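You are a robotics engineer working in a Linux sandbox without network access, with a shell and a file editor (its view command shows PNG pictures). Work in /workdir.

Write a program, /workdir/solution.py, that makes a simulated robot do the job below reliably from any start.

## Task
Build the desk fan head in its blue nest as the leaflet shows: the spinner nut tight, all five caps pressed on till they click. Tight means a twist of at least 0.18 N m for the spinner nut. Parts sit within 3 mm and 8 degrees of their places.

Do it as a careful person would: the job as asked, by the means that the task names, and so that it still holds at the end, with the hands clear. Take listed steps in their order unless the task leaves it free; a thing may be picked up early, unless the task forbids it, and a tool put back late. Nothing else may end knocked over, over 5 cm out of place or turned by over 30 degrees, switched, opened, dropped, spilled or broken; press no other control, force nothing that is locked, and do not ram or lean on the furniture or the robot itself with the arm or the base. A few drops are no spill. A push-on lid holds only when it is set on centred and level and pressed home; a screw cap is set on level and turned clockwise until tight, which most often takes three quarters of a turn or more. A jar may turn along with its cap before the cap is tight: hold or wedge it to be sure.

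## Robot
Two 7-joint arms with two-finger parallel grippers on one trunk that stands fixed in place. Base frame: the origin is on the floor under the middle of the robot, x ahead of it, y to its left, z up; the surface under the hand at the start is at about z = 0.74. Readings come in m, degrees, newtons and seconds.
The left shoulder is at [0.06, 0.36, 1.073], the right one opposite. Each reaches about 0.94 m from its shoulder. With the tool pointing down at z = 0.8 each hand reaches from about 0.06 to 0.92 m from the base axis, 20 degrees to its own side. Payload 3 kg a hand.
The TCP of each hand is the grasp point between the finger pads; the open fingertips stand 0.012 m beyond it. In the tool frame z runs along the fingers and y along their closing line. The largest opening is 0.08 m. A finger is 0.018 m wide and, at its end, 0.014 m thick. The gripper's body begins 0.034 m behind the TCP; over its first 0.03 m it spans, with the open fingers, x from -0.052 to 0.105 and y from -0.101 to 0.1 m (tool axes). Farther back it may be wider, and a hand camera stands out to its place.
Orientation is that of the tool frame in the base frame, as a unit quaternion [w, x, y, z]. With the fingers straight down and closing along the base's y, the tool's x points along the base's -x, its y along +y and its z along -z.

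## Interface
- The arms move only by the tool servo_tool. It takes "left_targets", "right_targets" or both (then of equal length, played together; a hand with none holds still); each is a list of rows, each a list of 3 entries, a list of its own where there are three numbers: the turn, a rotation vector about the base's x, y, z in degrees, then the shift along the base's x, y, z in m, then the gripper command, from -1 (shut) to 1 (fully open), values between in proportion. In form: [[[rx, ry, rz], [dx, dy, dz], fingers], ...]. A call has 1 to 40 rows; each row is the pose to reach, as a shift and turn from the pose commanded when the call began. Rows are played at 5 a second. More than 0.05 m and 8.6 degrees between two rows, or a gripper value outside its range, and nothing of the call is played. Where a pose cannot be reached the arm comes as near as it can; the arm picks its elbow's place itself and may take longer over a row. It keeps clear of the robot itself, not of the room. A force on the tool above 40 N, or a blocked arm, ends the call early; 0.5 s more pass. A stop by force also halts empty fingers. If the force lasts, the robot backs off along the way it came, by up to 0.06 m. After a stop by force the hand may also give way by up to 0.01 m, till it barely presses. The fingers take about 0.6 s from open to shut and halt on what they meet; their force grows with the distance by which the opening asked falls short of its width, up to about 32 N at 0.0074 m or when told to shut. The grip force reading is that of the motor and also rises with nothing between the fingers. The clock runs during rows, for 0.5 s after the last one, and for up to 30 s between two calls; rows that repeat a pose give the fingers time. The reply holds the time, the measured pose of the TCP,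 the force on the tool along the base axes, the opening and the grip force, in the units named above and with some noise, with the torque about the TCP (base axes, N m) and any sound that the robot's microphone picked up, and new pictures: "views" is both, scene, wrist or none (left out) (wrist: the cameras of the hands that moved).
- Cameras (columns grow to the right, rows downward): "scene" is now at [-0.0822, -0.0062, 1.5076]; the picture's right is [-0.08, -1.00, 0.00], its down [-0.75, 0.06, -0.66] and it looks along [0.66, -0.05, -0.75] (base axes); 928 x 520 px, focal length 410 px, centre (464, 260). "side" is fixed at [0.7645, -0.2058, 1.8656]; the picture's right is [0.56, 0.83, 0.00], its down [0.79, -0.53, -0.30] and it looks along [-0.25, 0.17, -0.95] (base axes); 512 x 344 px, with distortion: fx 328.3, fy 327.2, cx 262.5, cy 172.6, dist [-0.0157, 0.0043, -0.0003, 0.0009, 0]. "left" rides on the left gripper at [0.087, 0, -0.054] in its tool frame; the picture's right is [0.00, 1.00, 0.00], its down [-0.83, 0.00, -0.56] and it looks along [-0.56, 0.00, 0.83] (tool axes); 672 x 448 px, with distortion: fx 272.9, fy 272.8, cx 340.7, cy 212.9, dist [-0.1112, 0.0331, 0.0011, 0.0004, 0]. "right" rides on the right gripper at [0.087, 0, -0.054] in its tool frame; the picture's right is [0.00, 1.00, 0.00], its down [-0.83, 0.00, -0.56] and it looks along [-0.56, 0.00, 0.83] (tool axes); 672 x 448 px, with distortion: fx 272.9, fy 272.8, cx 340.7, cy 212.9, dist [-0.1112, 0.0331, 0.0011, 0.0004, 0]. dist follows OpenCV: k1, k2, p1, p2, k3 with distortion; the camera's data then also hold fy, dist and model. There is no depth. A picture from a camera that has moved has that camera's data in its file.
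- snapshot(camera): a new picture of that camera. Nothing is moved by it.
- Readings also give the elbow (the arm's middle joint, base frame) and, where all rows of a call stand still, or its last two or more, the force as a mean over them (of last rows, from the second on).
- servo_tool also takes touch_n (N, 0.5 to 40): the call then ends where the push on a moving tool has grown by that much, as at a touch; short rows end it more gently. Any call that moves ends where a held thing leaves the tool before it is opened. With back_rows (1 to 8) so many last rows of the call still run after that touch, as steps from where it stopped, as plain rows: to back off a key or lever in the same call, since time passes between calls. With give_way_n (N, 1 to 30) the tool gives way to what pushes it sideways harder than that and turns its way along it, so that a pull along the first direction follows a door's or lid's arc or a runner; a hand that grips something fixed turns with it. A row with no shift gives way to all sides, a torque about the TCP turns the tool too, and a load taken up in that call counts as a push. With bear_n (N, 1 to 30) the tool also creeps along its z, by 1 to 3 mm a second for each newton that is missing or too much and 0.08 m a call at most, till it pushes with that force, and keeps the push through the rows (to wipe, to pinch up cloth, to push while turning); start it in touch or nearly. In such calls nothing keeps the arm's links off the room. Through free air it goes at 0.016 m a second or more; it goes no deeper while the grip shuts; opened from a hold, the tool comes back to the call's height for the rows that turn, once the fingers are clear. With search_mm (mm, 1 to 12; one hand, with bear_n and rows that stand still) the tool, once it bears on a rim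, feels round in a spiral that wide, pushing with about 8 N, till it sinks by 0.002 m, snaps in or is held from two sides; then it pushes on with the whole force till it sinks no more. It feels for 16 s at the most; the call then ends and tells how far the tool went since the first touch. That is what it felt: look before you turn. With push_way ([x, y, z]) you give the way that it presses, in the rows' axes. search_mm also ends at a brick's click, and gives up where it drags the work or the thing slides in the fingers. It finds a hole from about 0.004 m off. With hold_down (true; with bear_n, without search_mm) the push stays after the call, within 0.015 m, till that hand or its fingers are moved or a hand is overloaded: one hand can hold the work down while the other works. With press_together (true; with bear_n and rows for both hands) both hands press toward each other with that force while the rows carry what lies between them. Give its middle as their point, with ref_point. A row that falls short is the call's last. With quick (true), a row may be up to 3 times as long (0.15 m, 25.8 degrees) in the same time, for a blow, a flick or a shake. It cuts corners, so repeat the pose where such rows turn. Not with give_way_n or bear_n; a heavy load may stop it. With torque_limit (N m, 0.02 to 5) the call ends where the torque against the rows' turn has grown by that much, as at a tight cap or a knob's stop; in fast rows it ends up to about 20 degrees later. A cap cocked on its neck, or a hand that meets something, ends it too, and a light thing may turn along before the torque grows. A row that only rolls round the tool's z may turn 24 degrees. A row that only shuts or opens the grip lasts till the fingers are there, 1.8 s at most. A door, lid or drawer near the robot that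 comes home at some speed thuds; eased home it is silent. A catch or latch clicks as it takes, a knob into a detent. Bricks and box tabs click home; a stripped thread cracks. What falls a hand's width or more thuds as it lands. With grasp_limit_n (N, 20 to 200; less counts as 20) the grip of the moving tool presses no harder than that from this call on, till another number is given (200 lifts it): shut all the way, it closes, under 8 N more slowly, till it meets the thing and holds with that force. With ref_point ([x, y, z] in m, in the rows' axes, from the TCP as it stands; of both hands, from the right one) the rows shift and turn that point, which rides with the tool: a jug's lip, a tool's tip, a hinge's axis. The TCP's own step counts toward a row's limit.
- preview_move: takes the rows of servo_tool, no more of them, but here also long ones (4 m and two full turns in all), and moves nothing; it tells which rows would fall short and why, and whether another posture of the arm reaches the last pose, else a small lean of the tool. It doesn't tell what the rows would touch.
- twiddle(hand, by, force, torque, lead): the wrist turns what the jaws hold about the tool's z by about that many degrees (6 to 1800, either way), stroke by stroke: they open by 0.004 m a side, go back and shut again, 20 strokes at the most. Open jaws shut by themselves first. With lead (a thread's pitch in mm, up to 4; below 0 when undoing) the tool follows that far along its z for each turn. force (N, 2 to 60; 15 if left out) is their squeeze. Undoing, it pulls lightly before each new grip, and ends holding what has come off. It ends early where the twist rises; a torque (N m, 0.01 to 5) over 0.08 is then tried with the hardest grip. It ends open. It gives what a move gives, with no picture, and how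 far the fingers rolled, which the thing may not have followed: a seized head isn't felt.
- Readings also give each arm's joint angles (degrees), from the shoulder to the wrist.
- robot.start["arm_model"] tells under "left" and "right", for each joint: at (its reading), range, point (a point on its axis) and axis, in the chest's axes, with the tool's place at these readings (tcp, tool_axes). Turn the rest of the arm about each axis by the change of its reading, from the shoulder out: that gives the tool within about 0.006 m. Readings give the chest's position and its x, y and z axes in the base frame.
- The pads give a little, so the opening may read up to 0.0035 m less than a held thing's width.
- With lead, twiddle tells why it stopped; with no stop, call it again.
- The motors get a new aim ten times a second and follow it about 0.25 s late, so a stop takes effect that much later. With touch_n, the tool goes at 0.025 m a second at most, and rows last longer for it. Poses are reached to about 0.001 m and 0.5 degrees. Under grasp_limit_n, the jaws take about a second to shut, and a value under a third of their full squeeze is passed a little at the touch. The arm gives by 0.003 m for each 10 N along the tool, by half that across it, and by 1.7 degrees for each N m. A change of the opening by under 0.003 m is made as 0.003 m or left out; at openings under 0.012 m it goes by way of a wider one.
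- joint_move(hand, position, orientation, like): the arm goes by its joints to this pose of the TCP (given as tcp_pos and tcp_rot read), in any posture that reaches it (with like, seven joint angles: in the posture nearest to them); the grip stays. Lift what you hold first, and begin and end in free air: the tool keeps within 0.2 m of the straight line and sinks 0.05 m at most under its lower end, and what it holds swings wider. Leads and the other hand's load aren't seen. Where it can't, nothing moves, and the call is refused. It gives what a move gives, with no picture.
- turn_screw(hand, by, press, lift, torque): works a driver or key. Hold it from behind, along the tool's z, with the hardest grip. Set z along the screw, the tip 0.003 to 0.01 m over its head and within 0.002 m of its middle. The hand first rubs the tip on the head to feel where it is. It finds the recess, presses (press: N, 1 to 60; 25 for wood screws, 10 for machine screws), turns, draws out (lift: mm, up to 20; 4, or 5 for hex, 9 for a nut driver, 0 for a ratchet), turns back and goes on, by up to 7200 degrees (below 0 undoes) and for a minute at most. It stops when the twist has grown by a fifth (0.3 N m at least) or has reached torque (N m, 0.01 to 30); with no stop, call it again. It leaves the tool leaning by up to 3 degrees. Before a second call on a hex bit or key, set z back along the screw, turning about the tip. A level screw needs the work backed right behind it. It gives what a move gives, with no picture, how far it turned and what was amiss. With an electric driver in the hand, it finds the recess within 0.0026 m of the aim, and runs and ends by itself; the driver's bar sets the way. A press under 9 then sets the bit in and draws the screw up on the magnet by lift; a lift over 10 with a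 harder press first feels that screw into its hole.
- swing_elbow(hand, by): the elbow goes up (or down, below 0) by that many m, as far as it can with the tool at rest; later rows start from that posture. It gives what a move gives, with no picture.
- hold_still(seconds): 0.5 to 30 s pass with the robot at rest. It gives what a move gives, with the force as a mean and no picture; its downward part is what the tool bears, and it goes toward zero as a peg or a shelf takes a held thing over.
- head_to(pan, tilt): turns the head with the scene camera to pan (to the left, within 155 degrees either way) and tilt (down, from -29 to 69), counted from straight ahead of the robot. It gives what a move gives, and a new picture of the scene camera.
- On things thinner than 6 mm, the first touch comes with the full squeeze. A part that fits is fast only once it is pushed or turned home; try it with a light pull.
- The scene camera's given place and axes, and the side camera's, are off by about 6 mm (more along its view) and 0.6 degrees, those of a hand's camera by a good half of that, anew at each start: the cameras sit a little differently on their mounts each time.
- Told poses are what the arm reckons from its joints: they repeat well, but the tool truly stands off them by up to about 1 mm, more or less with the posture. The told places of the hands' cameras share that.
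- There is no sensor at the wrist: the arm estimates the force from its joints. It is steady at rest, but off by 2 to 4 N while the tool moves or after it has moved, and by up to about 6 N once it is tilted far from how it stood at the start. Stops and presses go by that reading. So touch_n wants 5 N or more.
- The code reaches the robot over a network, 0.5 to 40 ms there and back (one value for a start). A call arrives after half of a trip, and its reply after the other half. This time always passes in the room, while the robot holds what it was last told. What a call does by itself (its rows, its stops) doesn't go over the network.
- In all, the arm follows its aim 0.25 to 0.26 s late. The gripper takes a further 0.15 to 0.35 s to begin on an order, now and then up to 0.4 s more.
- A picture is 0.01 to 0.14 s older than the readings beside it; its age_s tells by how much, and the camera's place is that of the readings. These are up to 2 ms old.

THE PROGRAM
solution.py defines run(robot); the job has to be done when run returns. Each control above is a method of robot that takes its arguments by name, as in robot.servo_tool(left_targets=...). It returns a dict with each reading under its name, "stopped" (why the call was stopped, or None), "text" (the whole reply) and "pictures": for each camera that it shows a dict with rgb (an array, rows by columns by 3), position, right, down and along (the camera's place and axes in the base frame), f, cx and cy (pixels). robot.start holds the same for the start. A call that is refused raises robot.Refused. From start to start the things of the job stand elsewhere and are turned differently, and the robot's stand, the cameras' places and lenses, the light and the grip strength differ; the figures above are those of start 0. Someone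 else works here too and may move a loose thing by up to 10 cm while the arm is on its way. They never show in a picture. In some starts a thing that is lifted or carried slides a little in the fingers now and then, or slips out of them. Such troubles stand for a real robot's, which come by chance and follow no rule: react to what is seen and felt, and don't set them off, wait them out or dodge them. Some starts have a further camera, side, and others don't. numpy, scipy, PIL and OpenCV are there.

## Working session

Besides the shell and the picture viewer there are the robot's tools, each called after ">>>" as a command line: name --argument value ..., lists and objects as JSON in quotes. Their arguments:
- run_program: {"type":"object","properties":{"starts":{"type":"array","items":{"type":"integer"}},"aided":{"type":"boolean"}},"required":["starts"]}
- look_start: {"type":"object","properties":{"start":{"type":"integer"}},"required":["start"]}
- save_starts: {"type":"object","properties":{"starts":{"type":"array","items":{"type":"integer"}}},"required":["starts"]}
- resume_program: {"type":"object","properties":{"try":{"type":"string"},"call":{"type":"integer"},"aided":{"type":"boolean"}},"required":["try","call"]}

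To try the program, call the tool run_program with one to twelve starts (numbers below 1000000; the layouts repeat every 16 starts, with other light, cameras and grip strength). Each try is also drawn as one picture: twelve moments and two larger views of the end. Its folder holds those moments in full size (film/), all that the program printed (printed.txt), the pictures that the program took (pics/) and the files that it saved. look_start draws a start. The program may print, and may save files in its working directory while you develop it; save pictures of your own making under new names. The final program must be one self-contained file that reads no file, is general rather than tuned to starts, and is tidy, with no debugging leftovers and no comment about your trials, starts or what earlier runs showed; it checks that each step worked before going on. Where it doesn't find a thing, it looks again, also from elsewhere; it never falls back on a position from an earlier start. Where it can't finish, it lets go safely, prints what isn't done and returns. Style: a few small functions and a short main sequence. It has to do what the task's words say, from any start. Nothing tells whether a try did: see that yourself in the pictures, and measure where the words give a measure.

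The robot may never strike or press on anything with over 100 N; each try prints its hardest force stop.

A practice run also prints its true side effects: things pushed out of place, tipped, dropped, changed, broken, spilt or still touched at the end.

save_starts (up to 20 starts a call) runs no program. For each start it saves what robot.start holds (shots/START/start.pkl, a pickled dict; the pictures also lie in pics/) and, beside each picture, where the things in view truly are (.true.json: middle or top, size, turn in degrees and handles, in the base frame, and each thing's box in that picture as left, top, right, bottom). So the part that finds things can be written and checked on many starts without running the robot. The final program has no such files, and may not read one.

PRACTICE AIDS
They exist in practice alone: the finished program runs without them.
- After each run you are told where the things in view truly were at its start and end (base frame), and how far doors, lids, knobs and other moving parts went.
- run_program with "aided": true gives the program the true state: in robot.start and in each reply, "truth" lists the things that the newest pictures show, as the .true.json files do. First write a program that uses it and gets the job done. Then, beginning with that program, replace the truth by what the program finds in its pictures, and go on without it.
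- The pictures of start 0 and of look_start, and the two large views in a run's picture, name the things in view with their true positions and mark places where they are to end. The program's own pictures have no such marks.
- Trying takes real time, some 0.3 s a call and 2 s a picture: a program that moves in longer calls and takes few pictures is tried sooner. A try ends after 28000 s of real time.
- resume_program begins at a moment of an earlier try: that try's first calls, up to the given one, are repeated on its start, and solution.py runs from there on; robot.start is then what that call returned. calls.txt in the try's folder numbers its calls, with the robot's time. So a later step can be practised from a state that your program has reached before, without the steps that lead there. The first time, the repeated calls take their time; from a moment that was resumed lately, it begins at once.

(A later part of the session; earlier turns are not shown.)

```bash
cd /workdir && cat src/52_search.py src/55_calibrate.py src/60_parts.py
```

```text
def silhouette(view, shape, frame):
    """The pixels that a shape covers."""
    mask = np.zeros(view.rgb.shape[:2], np.uint8)
    corners = carry(frame, shape.triangles.reshape(-1, 3))
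    ahead = ((corners - view.camera[:3, 3]) @ view.camera[:3, 2] > 10 * MM).reshape(-1, 3).all(1)
    for triangle in np.clip(view.project(corners), -2000, 3000).reshape(-1, 3, 2)[ahead]:
        cv2.fillConvexPoly(mask, np.round(triangle * 16).astype(np.int32), 1, cv2.LINE_8, 4)
    return mask > 0


class Patch:
    """A coarse cut-out of a view round a place, on which silhouettes are scored: +1 on the colour, -1 off it."""

    def __init__(self, view, place, colour, screens=(), cell=2.2 * MM, size=64, ignore=None):
        eye = view.camera[:3, 3]
        ahead = unit(place - eye)
        right = unit(np.cross(view.camera[:3, 1], ahead))
        step = cell / np.linalg.norm(place - eye)
        axes = np.stack([right * step, np.cross(ahead, right) * step, ahead], 1)
        axes[:, 2] -= axes[:, :2].sum(1) * size / 2
        self.size, self.cell, self.matrix = size, cell, np.linalg.inv(axes) @ np.c_[np.eye(3), -eye]
        ticks = (np.arange(3 * size) + 0.5) / 3
        rays = np.stack([*np.meshgrid(ticks, ticks), np.ones((3 * size, 3 * size))], -1) @ axes.T
        pixels = view.project(eye + rays)
        known = view.inside(pixels) * (1.0 if ignore is None else 1 - sample(ignore, pixels))
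        own, known = (image.reshape(size, 3, size, 3).mean((1, 3)).ravel() for image in (colour(sample(view.rgb, pixels)), known))
        self.evidence = np.float32((2 * ramp(own, 0, 0.6) - 1) * known)
        self.depth = np.full(size * size, np.inf)
        for screen, frame in screens:
            local = rays[1::3, 1::3].reshape(-1, 3) @ frame[:3, :3]
            self.depth = np.minimum(self.depth, screen.depths(carry(inverse(frame), eye), local))

    def score(self, points, frames):
        """The balance of each pose's silhouette, in square mm."""
        x, y, z = np.float32(self.matrix @ frames).swapaxes(0, 1) @ np.float32(np.c_[points, np.ones(len(points))].T)
        cells = np.clip(y / z, 0, self.size - 1).astype(int) * self.size + np.clip(x / z, 0, self.size - 1).astype(int)
        cells[z > self.depth[cells]] = 0
        covered = np.zeros((len(frames), self.size ** 2), np.float32)
        covered[np.arange(len(frames))[:, None], cells] = 1
        return covered[:, 1:] @ self.evidence[1:] * (self.cell / MM) ** 2


def evolve(score, seeds, middle, spread, rounds=14, size=500):
    """The pose with the best score, bred from the seeds; spread (mm and degrees, about the middle) shrinks on the way."""
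    random = np.random.default_rng(0)
    frames = seeds[np.argsort(-score(seeds))]
    for age in range(rounds):
        parents = frames[:max(int(60 * 0.75 ** age), 2)]
        steps = random.normal(size=(len(parents), size // len(parents), 6)) * spread * 0.87 ** age
        steps[:, 0] = 0
        changes = poses(steps[..., :3].reshape(-1, 3) * MM + middle, steps[..., 3:].reshape(-1, 3)) @ shift(*-middle)
        broods = parents[:, None] @ changes.reshape(len(parents), -1, 4, 4)
        values = score(broods.reshape(-1, 4, 4)).reshape(len(parents), -1)
        frames = broods[np.arange(len(parents)), values.argmax(1)][np.argsort(-values.max(1))]
    return frames[0], values.max()

# ---------------------------------------------------------------- the hand and its camera

FINGER_EDGES = np.array([[(8.37, 1.5, 9.97), (8.37, 8.06, 9.97)], [(8.37, 9.26, 8.97), (8.37, 9.39, -4.38)],
                         [(-8.37, 1.5, -5.38), (-8.37, 6.74, -5.38)], [(6.87, 7.95, -5.38), (-6.87, 7.94, -5.38)],
                         [(8.37, 14.33, 7.97), (8.37, 14.35, -3.38)], [(9.03, 16.76, -8), (10.02, 24.39, -21)],
                         [(-9.03, 9.05, -8), (-10.02, 14.9, -18)]]) * MM


def both_fingers(points, width):
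    """Points on one finger, given from its pad's face, as points on both in the tool frame."""
    points = np.asarray(points) + [0, width / 2, 0]
    return np.concatenate([points, points * [1, -1, 1]])


def finger_shape(width):
    """The fingers and the palm, as something that hides what lies behind it."""
    sections = [(-36, 12, 14, 30), (-22, 11.5, 12, 27), (-6.6, 10, 7.5, 17), (-6.4, 9.5, -0.4, 15.5), (11, 9.5, -0.4, 15.5)]
    rings = np.array([[(-x, near, z), (x, near, z), (x, far, z), (-x, far, z)] for z, x, near, far in sections]) * MM
    rings += [0, width / 2, 0]
    return Shape([loft(rings), loft(rings * [-1, -1, 1]), block((-20, 20), (-100, 100), (-60, -34))], spacing=1)


def mount_from_fingers(views):
    """Where the camera truly sits on the hand, from the fingers' edges at several openings."""
    grid = np.array(list(itertools.product(np.arange(-12, 12.1, 1.0), repeat=3))) * MM
    spots = [(8.4, y, z) for y in (2, 8.3) for z in (-4, 2, 9)] + [(x, y, -5.4) for x in (-7, 0) for y in (2, 7)]
    lit = [(8.4, 10.5, z) for z in (-4, 2, 8)] + [(x, 9.3, -5.4) for x in (-6, 0, 6)] + [(8.4, 5, 11.5), (-10, 4, -5.4)]
    contrast, sightings = 0, []
    for view in views:
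        view.camera = inverse(view.tool) @ view.camera
        starts, ends = (both_fingers(FINGER_EDGES[:, k], view.width) for k in (0, 1))
        sightings.append((view, Shape([], [(a, b, (1, 0, -1)) for a, b in zip(starts, ends)], spacing=MM), ()))
    for view, (points, sign) in itertools.product(views, ((spots, -1), (lit, 1))):
        places = both_fingers(np.array(points) * MM, view.width) + grid[:, None]
        contrast += sign * sample(np.minimum(view.rgb.mean(2), 130), view.project(places)).mean(1)
    frame, agreement = fit(sightings, pose(grid[contrast.argmax()]), (4, 4, 4, 0.25, 0.25, 0.25), (5, 4, 3, 2, 2))
    return inverse(frame) @ views[0].camera, agreement


# ---------------------------------------------------------------- the parts

def ramp(values, low, high):
    return np.clip((values - low) / (high - low), 0, 1)


def warm_colour(low, high, strength):
    """A test for colours between red (0) and yellow (1) that gives 0 to 1 for each pixel."""
    def test(pixels):
        red, green, blue = np.moveaxis(pixels, -1, 0)
        hue = (green - blue) / np.maximum(red - blue, 1)
        return ramp((red - blue) / (red + blue + 10), strength, strength + 0.15) * ramp(hue, low, low + 0.1) * ramp(hue, high, high - 0.1)
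    return test


def dark(pixels):
    return ramp(pixels.max(-1), 110, 45)


def white(pixels):
    return ramp(pixels.min(-1), 128, 180)


def cream(pixels):
    return ramp(pixels[..., 0] / (pixels[..., 2] + 1), 1.03, 1.1) * ramp(pixels.min(-1), 70, 100)


RED, ORANGE, YELLOW = warm_colour(-0.5, 0.22, 0.2), warm_colour(0.18, 0.75, 0.15), warm_colour(0.68, 1.4, 0.15)
STUDS = circle(90.0, 0, 4, phase=45)[:, :2]
HUB_POCKETS = [turn("z", yaw) @ shift(18.9 * MM, 0, 12 * MM) for yaw in range(0, 360, 60)]
RACK_POCKETS = [shift(-19.6 * MM, y * MM, 22 * MM) for y in range(-125, 126, 50)]
VANE = np.array([(5, 6.9, 13.5, 87.5), (9, 7.2, 14.7, 83.9), (13, 7.5, 17.4, 79.9), (18, 7.8, 22.5, 73.9), (23, 7.9, 29, 67.7),
                 (28, 8.1, 35.5, 60.4), (33, 8.5, 41.1, 52.7), (38, 8.8, 44.9, 44.6), (43, 9.1, 46.4, 37.3), (47, 9.2, 41.8, 35.9),
                 (50, 9.3, 32.9, 35.7), (52.5, 9.5, 21.7, 35.5)])


def blade_shape():
    """Root block, peg and vane; the origin is under the block, x runs outward. VANE holds x, z, chord and pitch."""
    rings = []
    for x, z, chord, pitch in VANE:
        _, along, normal = turn("x", pitch)[:3, :3].T
        middle = np.array([x, 0, z]) + np.outer(np.linspace(-0.5, 0.5, 5), chord * along)
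        rings.append(np.r_[middle - 0.88 * normal, middle[::-1] + 0.88 * normal] * MM)
    return Shape([block((-4.85, 4.85), (-5.84, 5.84), (0, 13.5)), block((-2.75, 2.75), (-4.25, 4.25), (-9.8, 0)), loft(rings)], colour=ORANGE)


def pocket_lines(pockets):
    mouth = np.array([(-2.88, -4.4, 0), (2.88, -4.4, 0), (2.88, 4.4, 0), (-2.88, 4.4, 0)]) * MM
    return [line for pocket in pockets for line in drawn_loop(carry(pocket, mouth) / MM)]


def hub_shape():
    return Shape([lathe([(26.3, 0), (26.3, 12)], 24)], pocket_lines(HUB_POCKETS) + drawn_loop(circle(6.0, 12, 6, phase=30)), spacing=MM)


def rack_shape():
    rails = [block((-28.6, -10.6), (-145, 145), (3, 22)), block((13, 32), (-135, 152), (3, 13.5))]
    return Shape([block((-35, 35), (-168, 168), (0, 3))] + rails, pocket_lines(RACK_POCKETS), spacing=2 * MM)


def back_shape():
    pieces = [lathe([(84.2, 70), (84.2, 74.3), (80, 74.3), (80, 70)], 48, hollow=True)]
    for stud in STUDS:
        pieces += [lathe([(7.3, 70.7), (7.3, 74.3)], 16, stud), lathe([(2.45, 74.3), (2.45, 115.2), (1.65, 116)], 12, stud)]
    shaft = [lathe([(12, 58), (12, 58.4)], 24), lathe([(5.75, 58.4), (5.75, 78.6)], 6), lathe([(3.85, 78.6), (3.85, 110.6), (3.05, 111.4)], 12)]
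    return Shape(pieces + shaft, spacing=2 * MM)


def frame_pieces(height):
    """A rim with four lugs."""
    lugs = [lathe([(7.05, 0), (7.05, height), (3.05, height), (3.05, 0)], 16, stud, hollow=True) for stud in STUDS]
    return [lathe([(84.6, 0), (84.6, height), (80.6, height), (80.6, 0)], 48, hollow=True)] + lugs


SHAPES = {
    "back": back_shape(),
    "rack": rack_shape(),
    "leaflet": Shape([loft([block((-4, 190), (-220, 220), (0, 1))[0][:4], block((145, 175), (-220, 220), (268, 269))[0][:4]])], spacing=1),
    "spacer": Shape([lathe([(12, 0), (12, 8.9), (6.3, 8.9), (5.8, 8.3), (5.8, 0)], hollow=True)], spacing=MM),
    "hub": hub_shape(),
    "blade": blade_shape(),
    "disc": Shape([lathe([(24.3, 0), (24.3, 9), (4.6, 9), (4.3, 8.5), (4.3, 0)], 48, hollow=True)], colour=ORANGE, spacing=MM),
    "nut": Shape([lathe([(14.4, 0), (14.4, 14.9), (12.5, 17)])], spacing=MM),
    "ring": Shape(frame_pieces(29.7), colour=YELLOW, spacing=2 * MM),
    "guard": Shape(frame_pieces(3.9) + [lathe([(18, 20), (18, 31.7)]), lathe([(3.8, 31.7), (3.8, 37.6)], 12)], spacing=2 * MM),
    "stud cap": Shape([lathe([(7, 0), (7, 11.8), (5, 14)], 24)], colour=RED, spacing=MM),
    "centre cap": Shape([lathe([(17, 0), (17, 8.7), (13.9, 10.4)])], colour=YELLOW, spacing=MM),
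}
BULKS = {**SHAPES, "back": Shape(SHAPES["back"].pieces + [lathe([(60, 52), (82, 70), (60, 60)]), block((-48, 48), (-62, 62), (0, 52))], spacing=1),
         "guard": Shape(SHAPES["guard"].pieces + [lathe([(82, 2), (75, 9), (64, 17), (18, 22)])], spacing=1)}
CLOUDS = {kind: shape.scatter({"leaflet": 14, "back": 4, "rack": 4, "guard": 4, "ring": 4}.get(kind, 2.2) * MM) for kind, shape in BULKS.items()}
BLADE_MIDDLE = CLOUDS["blade"].mean(0)
LYING = turn("y", 16.6) @ turn("x", -44.3)


class Thing:
    """Something on the bench or on the fan."""

    def __init__(self, kind, frame):
        self.kind, self.frame = kind, frame

    def cloud(self):
        return carry(self.frame, CLOUDS[self.kind])

    def middle(self):
        return self.cloud().mean(0)


def cloud_of(things):
    return np.concatenate([np.zeros((1, 3))] + [thing.cloud() for thing in things])
```

```bash
cd /workdir && cat src/70_find.py src/74_grips.py
```

```text
# ---------------------------------------------------------------- finding things

def band(x, y, inner, outer):
    return (np.hypot(x, y) >= inner) & (np.hypot(x, y) < outer)


def lugs(x, y, radius):
    return band(np.abs(x) - STUDS[0, 0], np.abs(y) - STUDS[0, 1], 0, radius)


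def rim_sign(x, y):
    return band(x, y, 80, 85) | lugs(x, y, 7), band(x, y, 88, 95) & ~lugs(x, y, 11)


def hub_sign(x, y):
    holes = band(x, y, 0, 5) | band(x, y, 16, 22) & (np.abs(wrap(np.degrees(np.arctan2(y, x)), 60)) < 13)
    return holes, band(x, y, 0, 25) & ~holes


def rack_sign(x, y):
    plate = (np.abs(x) < 35) & (np.abs(y) < 168)
    return plate, (np.abs(x) < 60) & (np.abs(y) < 193) & ~plate


def leaflet_sign(x, y):
    sheet = (np.abs(x - 12) < 12) & (np.abs(y) < 212)
    return sheet, (np.abs(x + 3) < 27) & (np.abs(y) < 240) & ~sheet


def round_sign(hole, radius):
    return lambda x, y: (band(x, y, hole + 0.5 * bool(hole), radius), band(x, y, 0, hole - 1) | band(x, y, radius + 5, radius + 8))


# For each kind as seen from above: its colour, the height (mm) at which it shows, a function that gives the areas with and
# without that colour, the grid's cell (mm) and the turns to try.
SIGNS = {
    "back": (dark, 72, rim_sign, 2, range(-45, 45, 3)),
    "leaflet": (cream, 4, leaflet_sign, 4, range(-30, 31, 2)),
    "rack": (cream, 10, rack_sign, 3, range(-90, 90, 3)),
    "ring": (YELLOW, 28, rim_sign, 2, range(-45, 45, 3)),
    "guard": (dark, 3, rim_sign, 2, range(-45, 45, 3)),
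    "disc": (ORANGE, 9, round_sign(4.6, 24), 1.5, [0]),
    "hub": (dark, 12, hub_sign, 1.5, range(-30, 30, 6)),
    "nut": (dark, 14, round_sign(0, 14), 1.5, [0]),
    "spacer": (white, 9, round_sign(6, 12), 1.5, [0]),
    "centre cap": (YELLOW, 9, round_sign(0, 17), 1.5, [0]),
    "stud cap": (RED, 12, round_sign(0, 7), 1.5, [0]),
    "blade": (ORANGE, 12, lambda x, y: (band(x, y, 0, 20), None), 3, [0]),
}


def shade(view, screens, grow=7):
    """1 where any of these shapes is in the picture, else 0."""
    mask = np.zeros(view.rgb.shape[:2], np.float32)
    for shape, frame in screens:
        mask[silhouette(view, shape, frame)] = 1
    return cv2.dilate(mask, np.ones((grow, grow)))


def screens_of(things, kinds):
    return [(BULKS[thing.kind], thing.frame) for thing in things if thing.kind in kinds]


def top_view(views, area, height, cell, things=(), blank=()):
    """The area as seen from straight above, sharp at that height, with the bench at grey 128: places, colours and cover.

    The blank shapes and what no view shows come out as plain bench.
    """
    ticks = [np.arange(low, high, cell * MM) for low, high in area]
    places = np.stack([*np.meshgrid(*ticks, indexing="ij"), np.full([len(axis) for axis in ticks], TABLE + height * MM)], -1)
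    colours, cover = 128e-12, 1e-12
    for view in views:
        pixels = view.project(places)
        free = (1 - shade(view, view.screens + screens_of(things, ["leaflet"]))) * (1 - 0.999 * shade(view, screens_of(things, ["back", "guard"])))
        weight = unit(view.camera[:3, 3] - places)[..., 2] ** 14 * view.inside(pixels, 2) * sample(free, pixels)
        if (weight > 1e-4).any():
            picture = sample(view.rgb, pixels)
            picture *= 128 / np.median(picture[weight > 1e-4][:, 1])
            picture += (128 - picture) * sample(shade(view, blank, 5), pixels)[..., None]
            colours, cover = colours + picture * weight[..., None], cover + weight
    return places, np.broadcast_to(colours / np.expand_dims(cover, -1), places.shape), cover


def candidates(kind, views, area, things, count):
    """The likeliest poses of a kind of thing in the area, with their scores, away from the known things."""
    colour, height, sign, cell, yaws = SIGNS[kind]
    wider = np.array(area) + np.array([-1, 1]) * (0.1 if len(yaws) > 10 else 0.03)
    places, picture, _ = top_view(views, wider, height, cell, things, screens_of(things, ["disc", "blade"] * (kind == "blade")))
    ticks = np.arange(-(252 // cell), 252 // cell + 1) * cell
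    grid = np.stack([*np.meshgrid(ticks, ticks, indexing="ij"), np.zeros((len(ticks),) * 2)], -1)
    scores, shown = [], np.float32(colour(picture))
    for yaw in yaws:
        on, off = sign(*np.moveaxis(carry(turn("z", -yaw), grid), -1, 0)[:2])
        kernel = on / on.sum() - (0 if off is None else off / off.sum())
        trim = int(min(np.flatnonzero(kernel.any(axis))[0] for axis in (0, 1))) - 1
        scores.append(cv2.filter2D(shown, -1, kernel[trim:-trim, trim:-trim], borderType=cv2.BORDER_CONSTANT))
    best = np.max(scores, 0)
    allowed = ((places[..., :2] >= np.array(area)[:, 0]) & (places[..., :2] <= np.array(area)[:, 1])).all(-1)
    peaks = np.argwhere(allowed & (best > 0.08) & (best == cv2.dilate(best, np.ones((11, 11)))))
    low = cloud_of(thing for thing in things if kind != "blade" or thing.kind == "leaflet")
    low = low[low[:, 2] < TABLE + 45 * MM, :2]
    peaks = [(i, j) for i, j in sorted(peaks.tolist(), key=lambda peak: -best[tuple(peak)])[:60]
             if np.linalg.norm(low - places[i, j, :2], axis=1).min() > 5 * MM][:count]
    return [(shift(*places[i, j, :2], TABLE) @ turn("z", yaws[np.argmax([score[i, j] for score in scores])]), best[i, j]) for i, j in peaks]


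def best_views(views, place, things=(), count=3):
    """The views that show this place most steeply and freely."""
    around = place + circle(20 * MM, 0, 6)

    def worth(view):
        eye, seen = view.camera[:3, 3], view.inside(view.project(around), 6)
        for shape, frame in view.screens + screens_of(things, ["back", "leaflet"]):
            seen &= ~shape.hides(carry(inverse(frame), eye), carry(inverse(frame), around))
        return (seen.mean() + 0.05 * view.inside(view.project(place))) * unit(eye - place)[2] ** 2

    ranked = sorted(((worth(view), index) for index, view in enumerate(views)), reverse=True)[:count]
    return [views[index] for value, index in ranked if value > 0.3 * ranked[0][0]]


def refine(thing, views, things):
    """Fits a thing that lies on the bench to the views; gives its pose and how well they agree."""
    views = best_views(views, thing.middle(), things)
    freedom = {"blade": (3, 3, 3, 6, 6, 6), "rack": (3, 3, 1, 0, 0, 1)}.get(thing.kind, (4, 4, 0.7, 0, 0, 3 * (len(SIGNS[thing.kind][4]) > 1)))
    near = [other for other in things if other.kind == "rack" or np.linalg.norm(other.middle() - thing.middle()) < 0.08]
    return locate(views, SHAPES[thing.kind], thing.frame, freedom, screens_of(near, set(SHAPES) - {"back"}))


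def search_blade(views, place, things):
    """The pose in which a blade near this place covers the most orange."""
    place, points = place + [0, 0, 12 * MM], CLOUDS["blade"]
    patches = [Patch(view, place, ORANGE, view.screens + screens_of(things, ["rack"]), ignore=shade(view, screens_of(things, ["blade", "disc"]), 3))
               for view in best_views(views, place, things)]
    resting = [turn("z", yaw) @ rest for yaw in range(0, 360, 15) for rest in (LYING, np.eye(4))]
    seeds = np.concatenate([resting * 4, poses(np.zeros((1200, 3)), Rotation.random(1200, 0).as_rotvec(degrees=True))]) @ shift(*-BLADE_MIDDLE)
    random = np.random.default_rng(0)
    seeds[:, :2, 3] += place[:2] + random.normal(size=(len(seeds), 2)) * 4 * MM
    seeds[:, 2, 3] += TABLE - carry(seeds, points[::9])[..., 2].min(1) + (random.random(len(seeds)) < 0.35) * 10 * MM

    def score(frames):
        sunk = np.maximum(TABLE - carry(frames, points[::9])[..., 2].min(1) - MM, 0) / MM
        return sum(patch.score(points, frames) for patch in patches) / max(len(patches), 1) - 30 * sunk

    return evolve(score, seeds, BLADE_MIDDLE, np.array([3, 3, 3, 10, 10, 10]))[0]


def find(kind, views, area, things):
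    """One more thing of this kind in the area, besides the known things, or None."""
    found = []
    for frame, score in candidates(kind, views, area, things, 4):
        if kind == "leaflet":
            return Thing(kind, frame) if score > 0.3 else None
        if kind == "blade":
            frame = search_blade(views, frame[:3, 3], things)
        for guess in [frame, frame @ turn("z", 180)][:1 + (kind == "rack")]:
            fitted, agreement = refine(Thing(kind, guess), views, things)
            log('   cand', kind, show(fitted), round(score, 2), round(agreement, 2))  # dev
            found += [(agreement + score, Thing(kind, fitted))] * int(agreement > 0.35)
        if found and (kind == "blade" or score > 0.5 and agreement > 0.6):
            break
    return max(found, key=lambda entry: entry[0])[1] if found else None


def bench_area(views, back):
    """The limits in x and y of the grey top round the fan."""
    centre = back.frame[:2, 3]
    places, picture, cover = top_view(views, ((centre[0] - 0.4, centre[0] + 0.2), (centre[1] - 0.8, centre[1] + 0.8)), 0, 5)
    picture = cv2.blur(picture, (3, 3))
    tint = np.abs(2 * picture[..., 1] - picture[..., 0] - picture[..., 2]) / (picture[..., 1] + 1)
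    grey = np.where((tint < 0.045) & (picture[..., 1] > 85), 1.0, -1.0) * (cover > 1e-6)
    rows, columns = np.cumsum(grey[:, 70:-70].mean(1)), np.cumsum(grey[50:].mean(0))
    return (places[rows[:60].argmin(), 0, 0], centre[0] + 0.3), (places[0, columns[:130].argmin(), 1], places[0, 190 + columns[190:].argmax(), 1])


# ---------------------------------------------------------------- grips

# Boxes round the hand, as limits in x, y and z of the tool frame; those of a finger are counted from its pad's face.
FINGER_BOXES = np.array([[(-9.2, 9.2), (0, 14.5), (-7, 12.4)], [(-10, 10), (7, 21), (-14, -4.5)], [(-12, 12), (10, 28), (-36, -12)]]) * MM
BODY_BOXES = np.array([[(-25, 25), (-102, 102), (-110, -34)], [(-32, 32), (-88, 88), (-155, -60)], [(-52, 0), (-17, 17), (-79, -43)],
                       [(77, 108), (-15, 15), (-82, -47)], [(30, 80), (-8, 8), (-100, -66)], [(-44, 44), (-44, 44), (-290, -109)]]) * MM

# How often a part repeats round its axis, its width in the fingers, the height of the TCP on it, the height of its seat
# over the bench and how far above that it is let go (all in mm), and the steepest lean of the tool that sets it in well.
Part = namedtuple("Part", "symmetry width grasp seat drop lean")
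PARTS = {
    "spacer": Part(24, 24.0, 13.7, 58.4, 12, 24),
    "hub": Part(6, 52.6, 15.5, 67.3, 0, 24),
    "blade": Part(1, 11.7, 14.5, 79.3, 0, 0),
    "disc": Part(24, 48.6, 14.6, 92.8, 0, 24),
    "nut": Part(24, 28.8, 16.8, 102.5, 8, 0),
    "ring": Part(4, 4.0, 31.0, 74.3, 8, 32),
    "guard": Part(4, 36.0, 35.5, 104.0, 0, 32),
    "stud cap": Part(24, 14.0, 17.0, 108.2, 5.8, 24),
    "centre cap": Part(24, 34.0, 14.5, 135.7, 3.7, 16),
}

# tool is the tool's pose on the part as it lies, held its pose on the part once the fingers are shut (None if not known).
Grip = namedtuple("Grip", "tool held width opening cost")


def fingertips(tool, opening):
    """The height of the fingers' lowest corner over the bench."""
    return tool[2, 3] - TABLE - np.abs(tool[2, :3]) @ [9.2 * MM, opening / 2 + 14.5 * MM, 12.4 * MM]


def skyline(points):
    """The highest of the points in each small cell of the bench."""
    points = points[np.argsort(-points[:, 2])]
    return points[np.unique(np.floor(points[:, :2] / (2 * MM)) @ [1, 1e4], return_index=True)[1]]


def box_gap(tool, boxes, points):
    """The gap between the points and boxes in the tool frame, on their way straight down to the tool's pose."""
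    axes = tool[:3, :3].T
    normals = np.r_[axes, np.cross(axes, (0, 0, 1))]
    normals = np.r_[normals, -normals]
    normals = unit(normals[(np.linalg.norm(normals, axis=1) > 0.05) & (normals[:, 2] < 0.02)])
    middles, halves = carry(tool, boxes.mean(2)), np.ptp(boxes, axis=2) / 2
    extents = halves @ np.abs(axes) + 15 * MM
    low, high = (middles - extents).min(0), (middles + extents).max(0)
    points = points[(points[:, 2] > low[2]) & (np.abs(points[:, :2] - (low + high)[:2] / 2) < (high - low)[:2] / 2).all(1)]
    faces = middles @ normals.T + halves @ np.abs(normals @ axes.T).T
    return ((normals @ points.T)[:, None] - faces.T[..., None]).max(0).min(initial=15 * MM), low[2] + 15 * MM - TABLE


def room(tool, width, opening, points):
    """The gap between the hand and the points or the bench; gaps to the hand's body count for less than those to the fingers."""
    finger = FINGER_BOXES + [(0, 0), (width / 2, opening / 2), (0, 0)]
    gap, height = box_gap(tool, np.r_[finger, -finger * [[-1], [1], [-1]]], points)
    return min(gap, 0.5 * min(box_gap(tool, BODY_BOXES, points))) if height > -2 * MM else -1.0


def wrist_room(chain, joints, points):
    """For each posture, the gap between the points and the links behind the hand."""
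    _, places, axes = chain.forward(joints)
    forearm = unit(places[:, 3] - places[:, 5])
    balls = np.stack([places[:, 5] + side * axes[:, 5] + back * forearm for side in (0, 0.08) for back in (0, 0.1, 0.2)], 1)
    points = points[points[:, 2] > TABLE + 50 * MM][::4]
    offsets = balls[:, :, None] - points
    offsets[..., 2] = np.maximum(offsets[..., 2], 0)
    return np.linalg.norm(offsets, axis=3).min((1, 2), initial=1) - 58 * MM


def spins(kind):
    return [turn("z", yaw) for yaw in np.arange(0, 360, 360 / PARTS[kind].symmetry)]


def part_grips(thing, leans, offsets=((0, 0),)):
    """Grips across a round part, or across the ring's wall between two lugs; offsets shift the hand along and up (mm)."""
    part = PARTS[thing.kind]
    places = [turn("z", yaw) for yaw in range(0, 360 // part.symmetry, 15)]
    if thing.kind == "ring":
        places = [turn("z", yaw) @ shift(x=82.6 * MM) @ turn("z", side) for yaw in range(-30, 31, 12) for side in (-90, 90)]
    grips = []
    for place, lean, (x, z), gap in itertools.product(places, leans, offsets, (5, 2.5)[:1 + (len(places) == 1)]):
        tool = downward(lean=lean)
        tool = place @ shift(x * MM, 0, (part.grasp + z - 12.4 + np.abs(tool[2, :3]) @ [9.2, 0, 12.4]) * MM) @ tool
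        grips.append(Grip(tool, tool, part.width * MM, (part.width + 2 * gap) * MM, 0.7 * abs(lean / 12) ** 1.5 + 0.4 * (5 - gap + abs(x) + z)))
    return grips


def setting_grips(thing):
    steepest = PARTS[thing.kind].lean
    return part_grips(thing, range(-steepest, steepest + 1, 8))


def root_grips(blade):
    """Grips on the outer half of an upright blade's root, which leave room for its neighbours in the hub."""
    places = [(shift(9 * MM, 0, height * MM) @ downward(yaw), yaw / 180 + (height - 14.5) / 4) for height in (14.5, 17.5, 20.5) for yaw in (0, 180)]
    return [Grip(tool, tool, 11.7 * MM, 20 * MM, cost) for tool, cost in places if tilt(blade.frame) < 20]


def upright(blade):
    """The pose of a lying blade once it has been stood on its peg."""
    return shift(*blade.frame[:2, 3], TABLE + 10.2 * MM) @ turn("z", heading(blade.frame)) @ shift(4 * MM, 2 * MM)


def upending_grips(blade, points):
    """Grips that turn a lying blade upright as they shut on its root."""
    crowded = cKDTree(points).query(carry(upright(blade) @ shift(x=-4 * MM), CLOUDS["blade"]))[0].min() < 2 * MM
    if crowded or blade.frame[2, :3] @ LYING[2, :3] < np.cos(np.radians(13)) or blade.frame[2, 3] > TABLE + 14 * MM:
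        return []
    return [Grip(inverse(blade.frame) @ upright(blade) @ shift(z=5.3 * MM) @ downward(yaw), shift(z=15 * MM) @ downward(yaw),
                 11.7 * MM, 32 * MM, yaw / 180) for yaw in (0, 180)]


def pinching_grips(blade):
    """Grips that pinch a blade between two opposite spots, however it lies."""
    cloud, grips = blade.cloud(), []
    for x, depth, yaw, lean in itertools.product((0, 4, 14, 24, 38), (5, 9), range(0, 360, 15), range(-36, 37, 12)):
        tool = shift(*carry(blade.frame, np.array([x, 0, 4 + x / 10]) * MM)) @ downward(heading(blade.frame) + yaw, lean) @ shift(z=-depth * MM)
        tool[2, 3] += max(1.2 * MM - fingertips(tool, 0), 0)
        local = carry(inverse(tool), cloud)
        strip = local[(np.abs(local[:, 0]) < 11 * MM) & (local[:, 2] < 14 * MM) & (local[:, 2] > -10 * MM)]
        pad = strip[(np.abs(strip[:, 0]) < 8 * MM) & (strip[:, 2] < 11.5 * MM) & (strip[:, 2] > -4 * MM)]
        if len(pad) < 30:
            continue
        low, high = pad[pad[:, 1] < pad[:, 1].min() + MM].mean(0), pad[pad[:, 1] > pad[:, 1].max() - MM].mean(0)
        width, extent = np.ptp(pad[:, 1]), np.ptp(strip[:, 1])
        skew, at_root = np.hypot(*(high - low)[::2]) / width, x < 10 and yaw % 180 == 0
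        if at_root or skew < 0.35 and extent < width + 3 * MM:
            tool = inverse(blade.frame) @ tool @ shift(y=strip[:, 1].min() + extent / 2)
            doubt = (not at_root) * (1 + 3 * skew + (extent - width) / (3 * MM)) + (depth - 5) / 5
            grips.append(Grip(tool, None, width, extent + 7 * MM, (lean / 24) ** 2 + doubt))
    return grips


def any_grips(thing):
    """Grips that will do for moving a thing aside."""
    if thing.kind == "blade":
        return pinching_grips(thing)
    return part_grips(thing, range(-42, 43, 6), ((0, 0), (-5, 0), (5, 0), (0, 3))[:1 if thing.kind == "ring" else 4])
```

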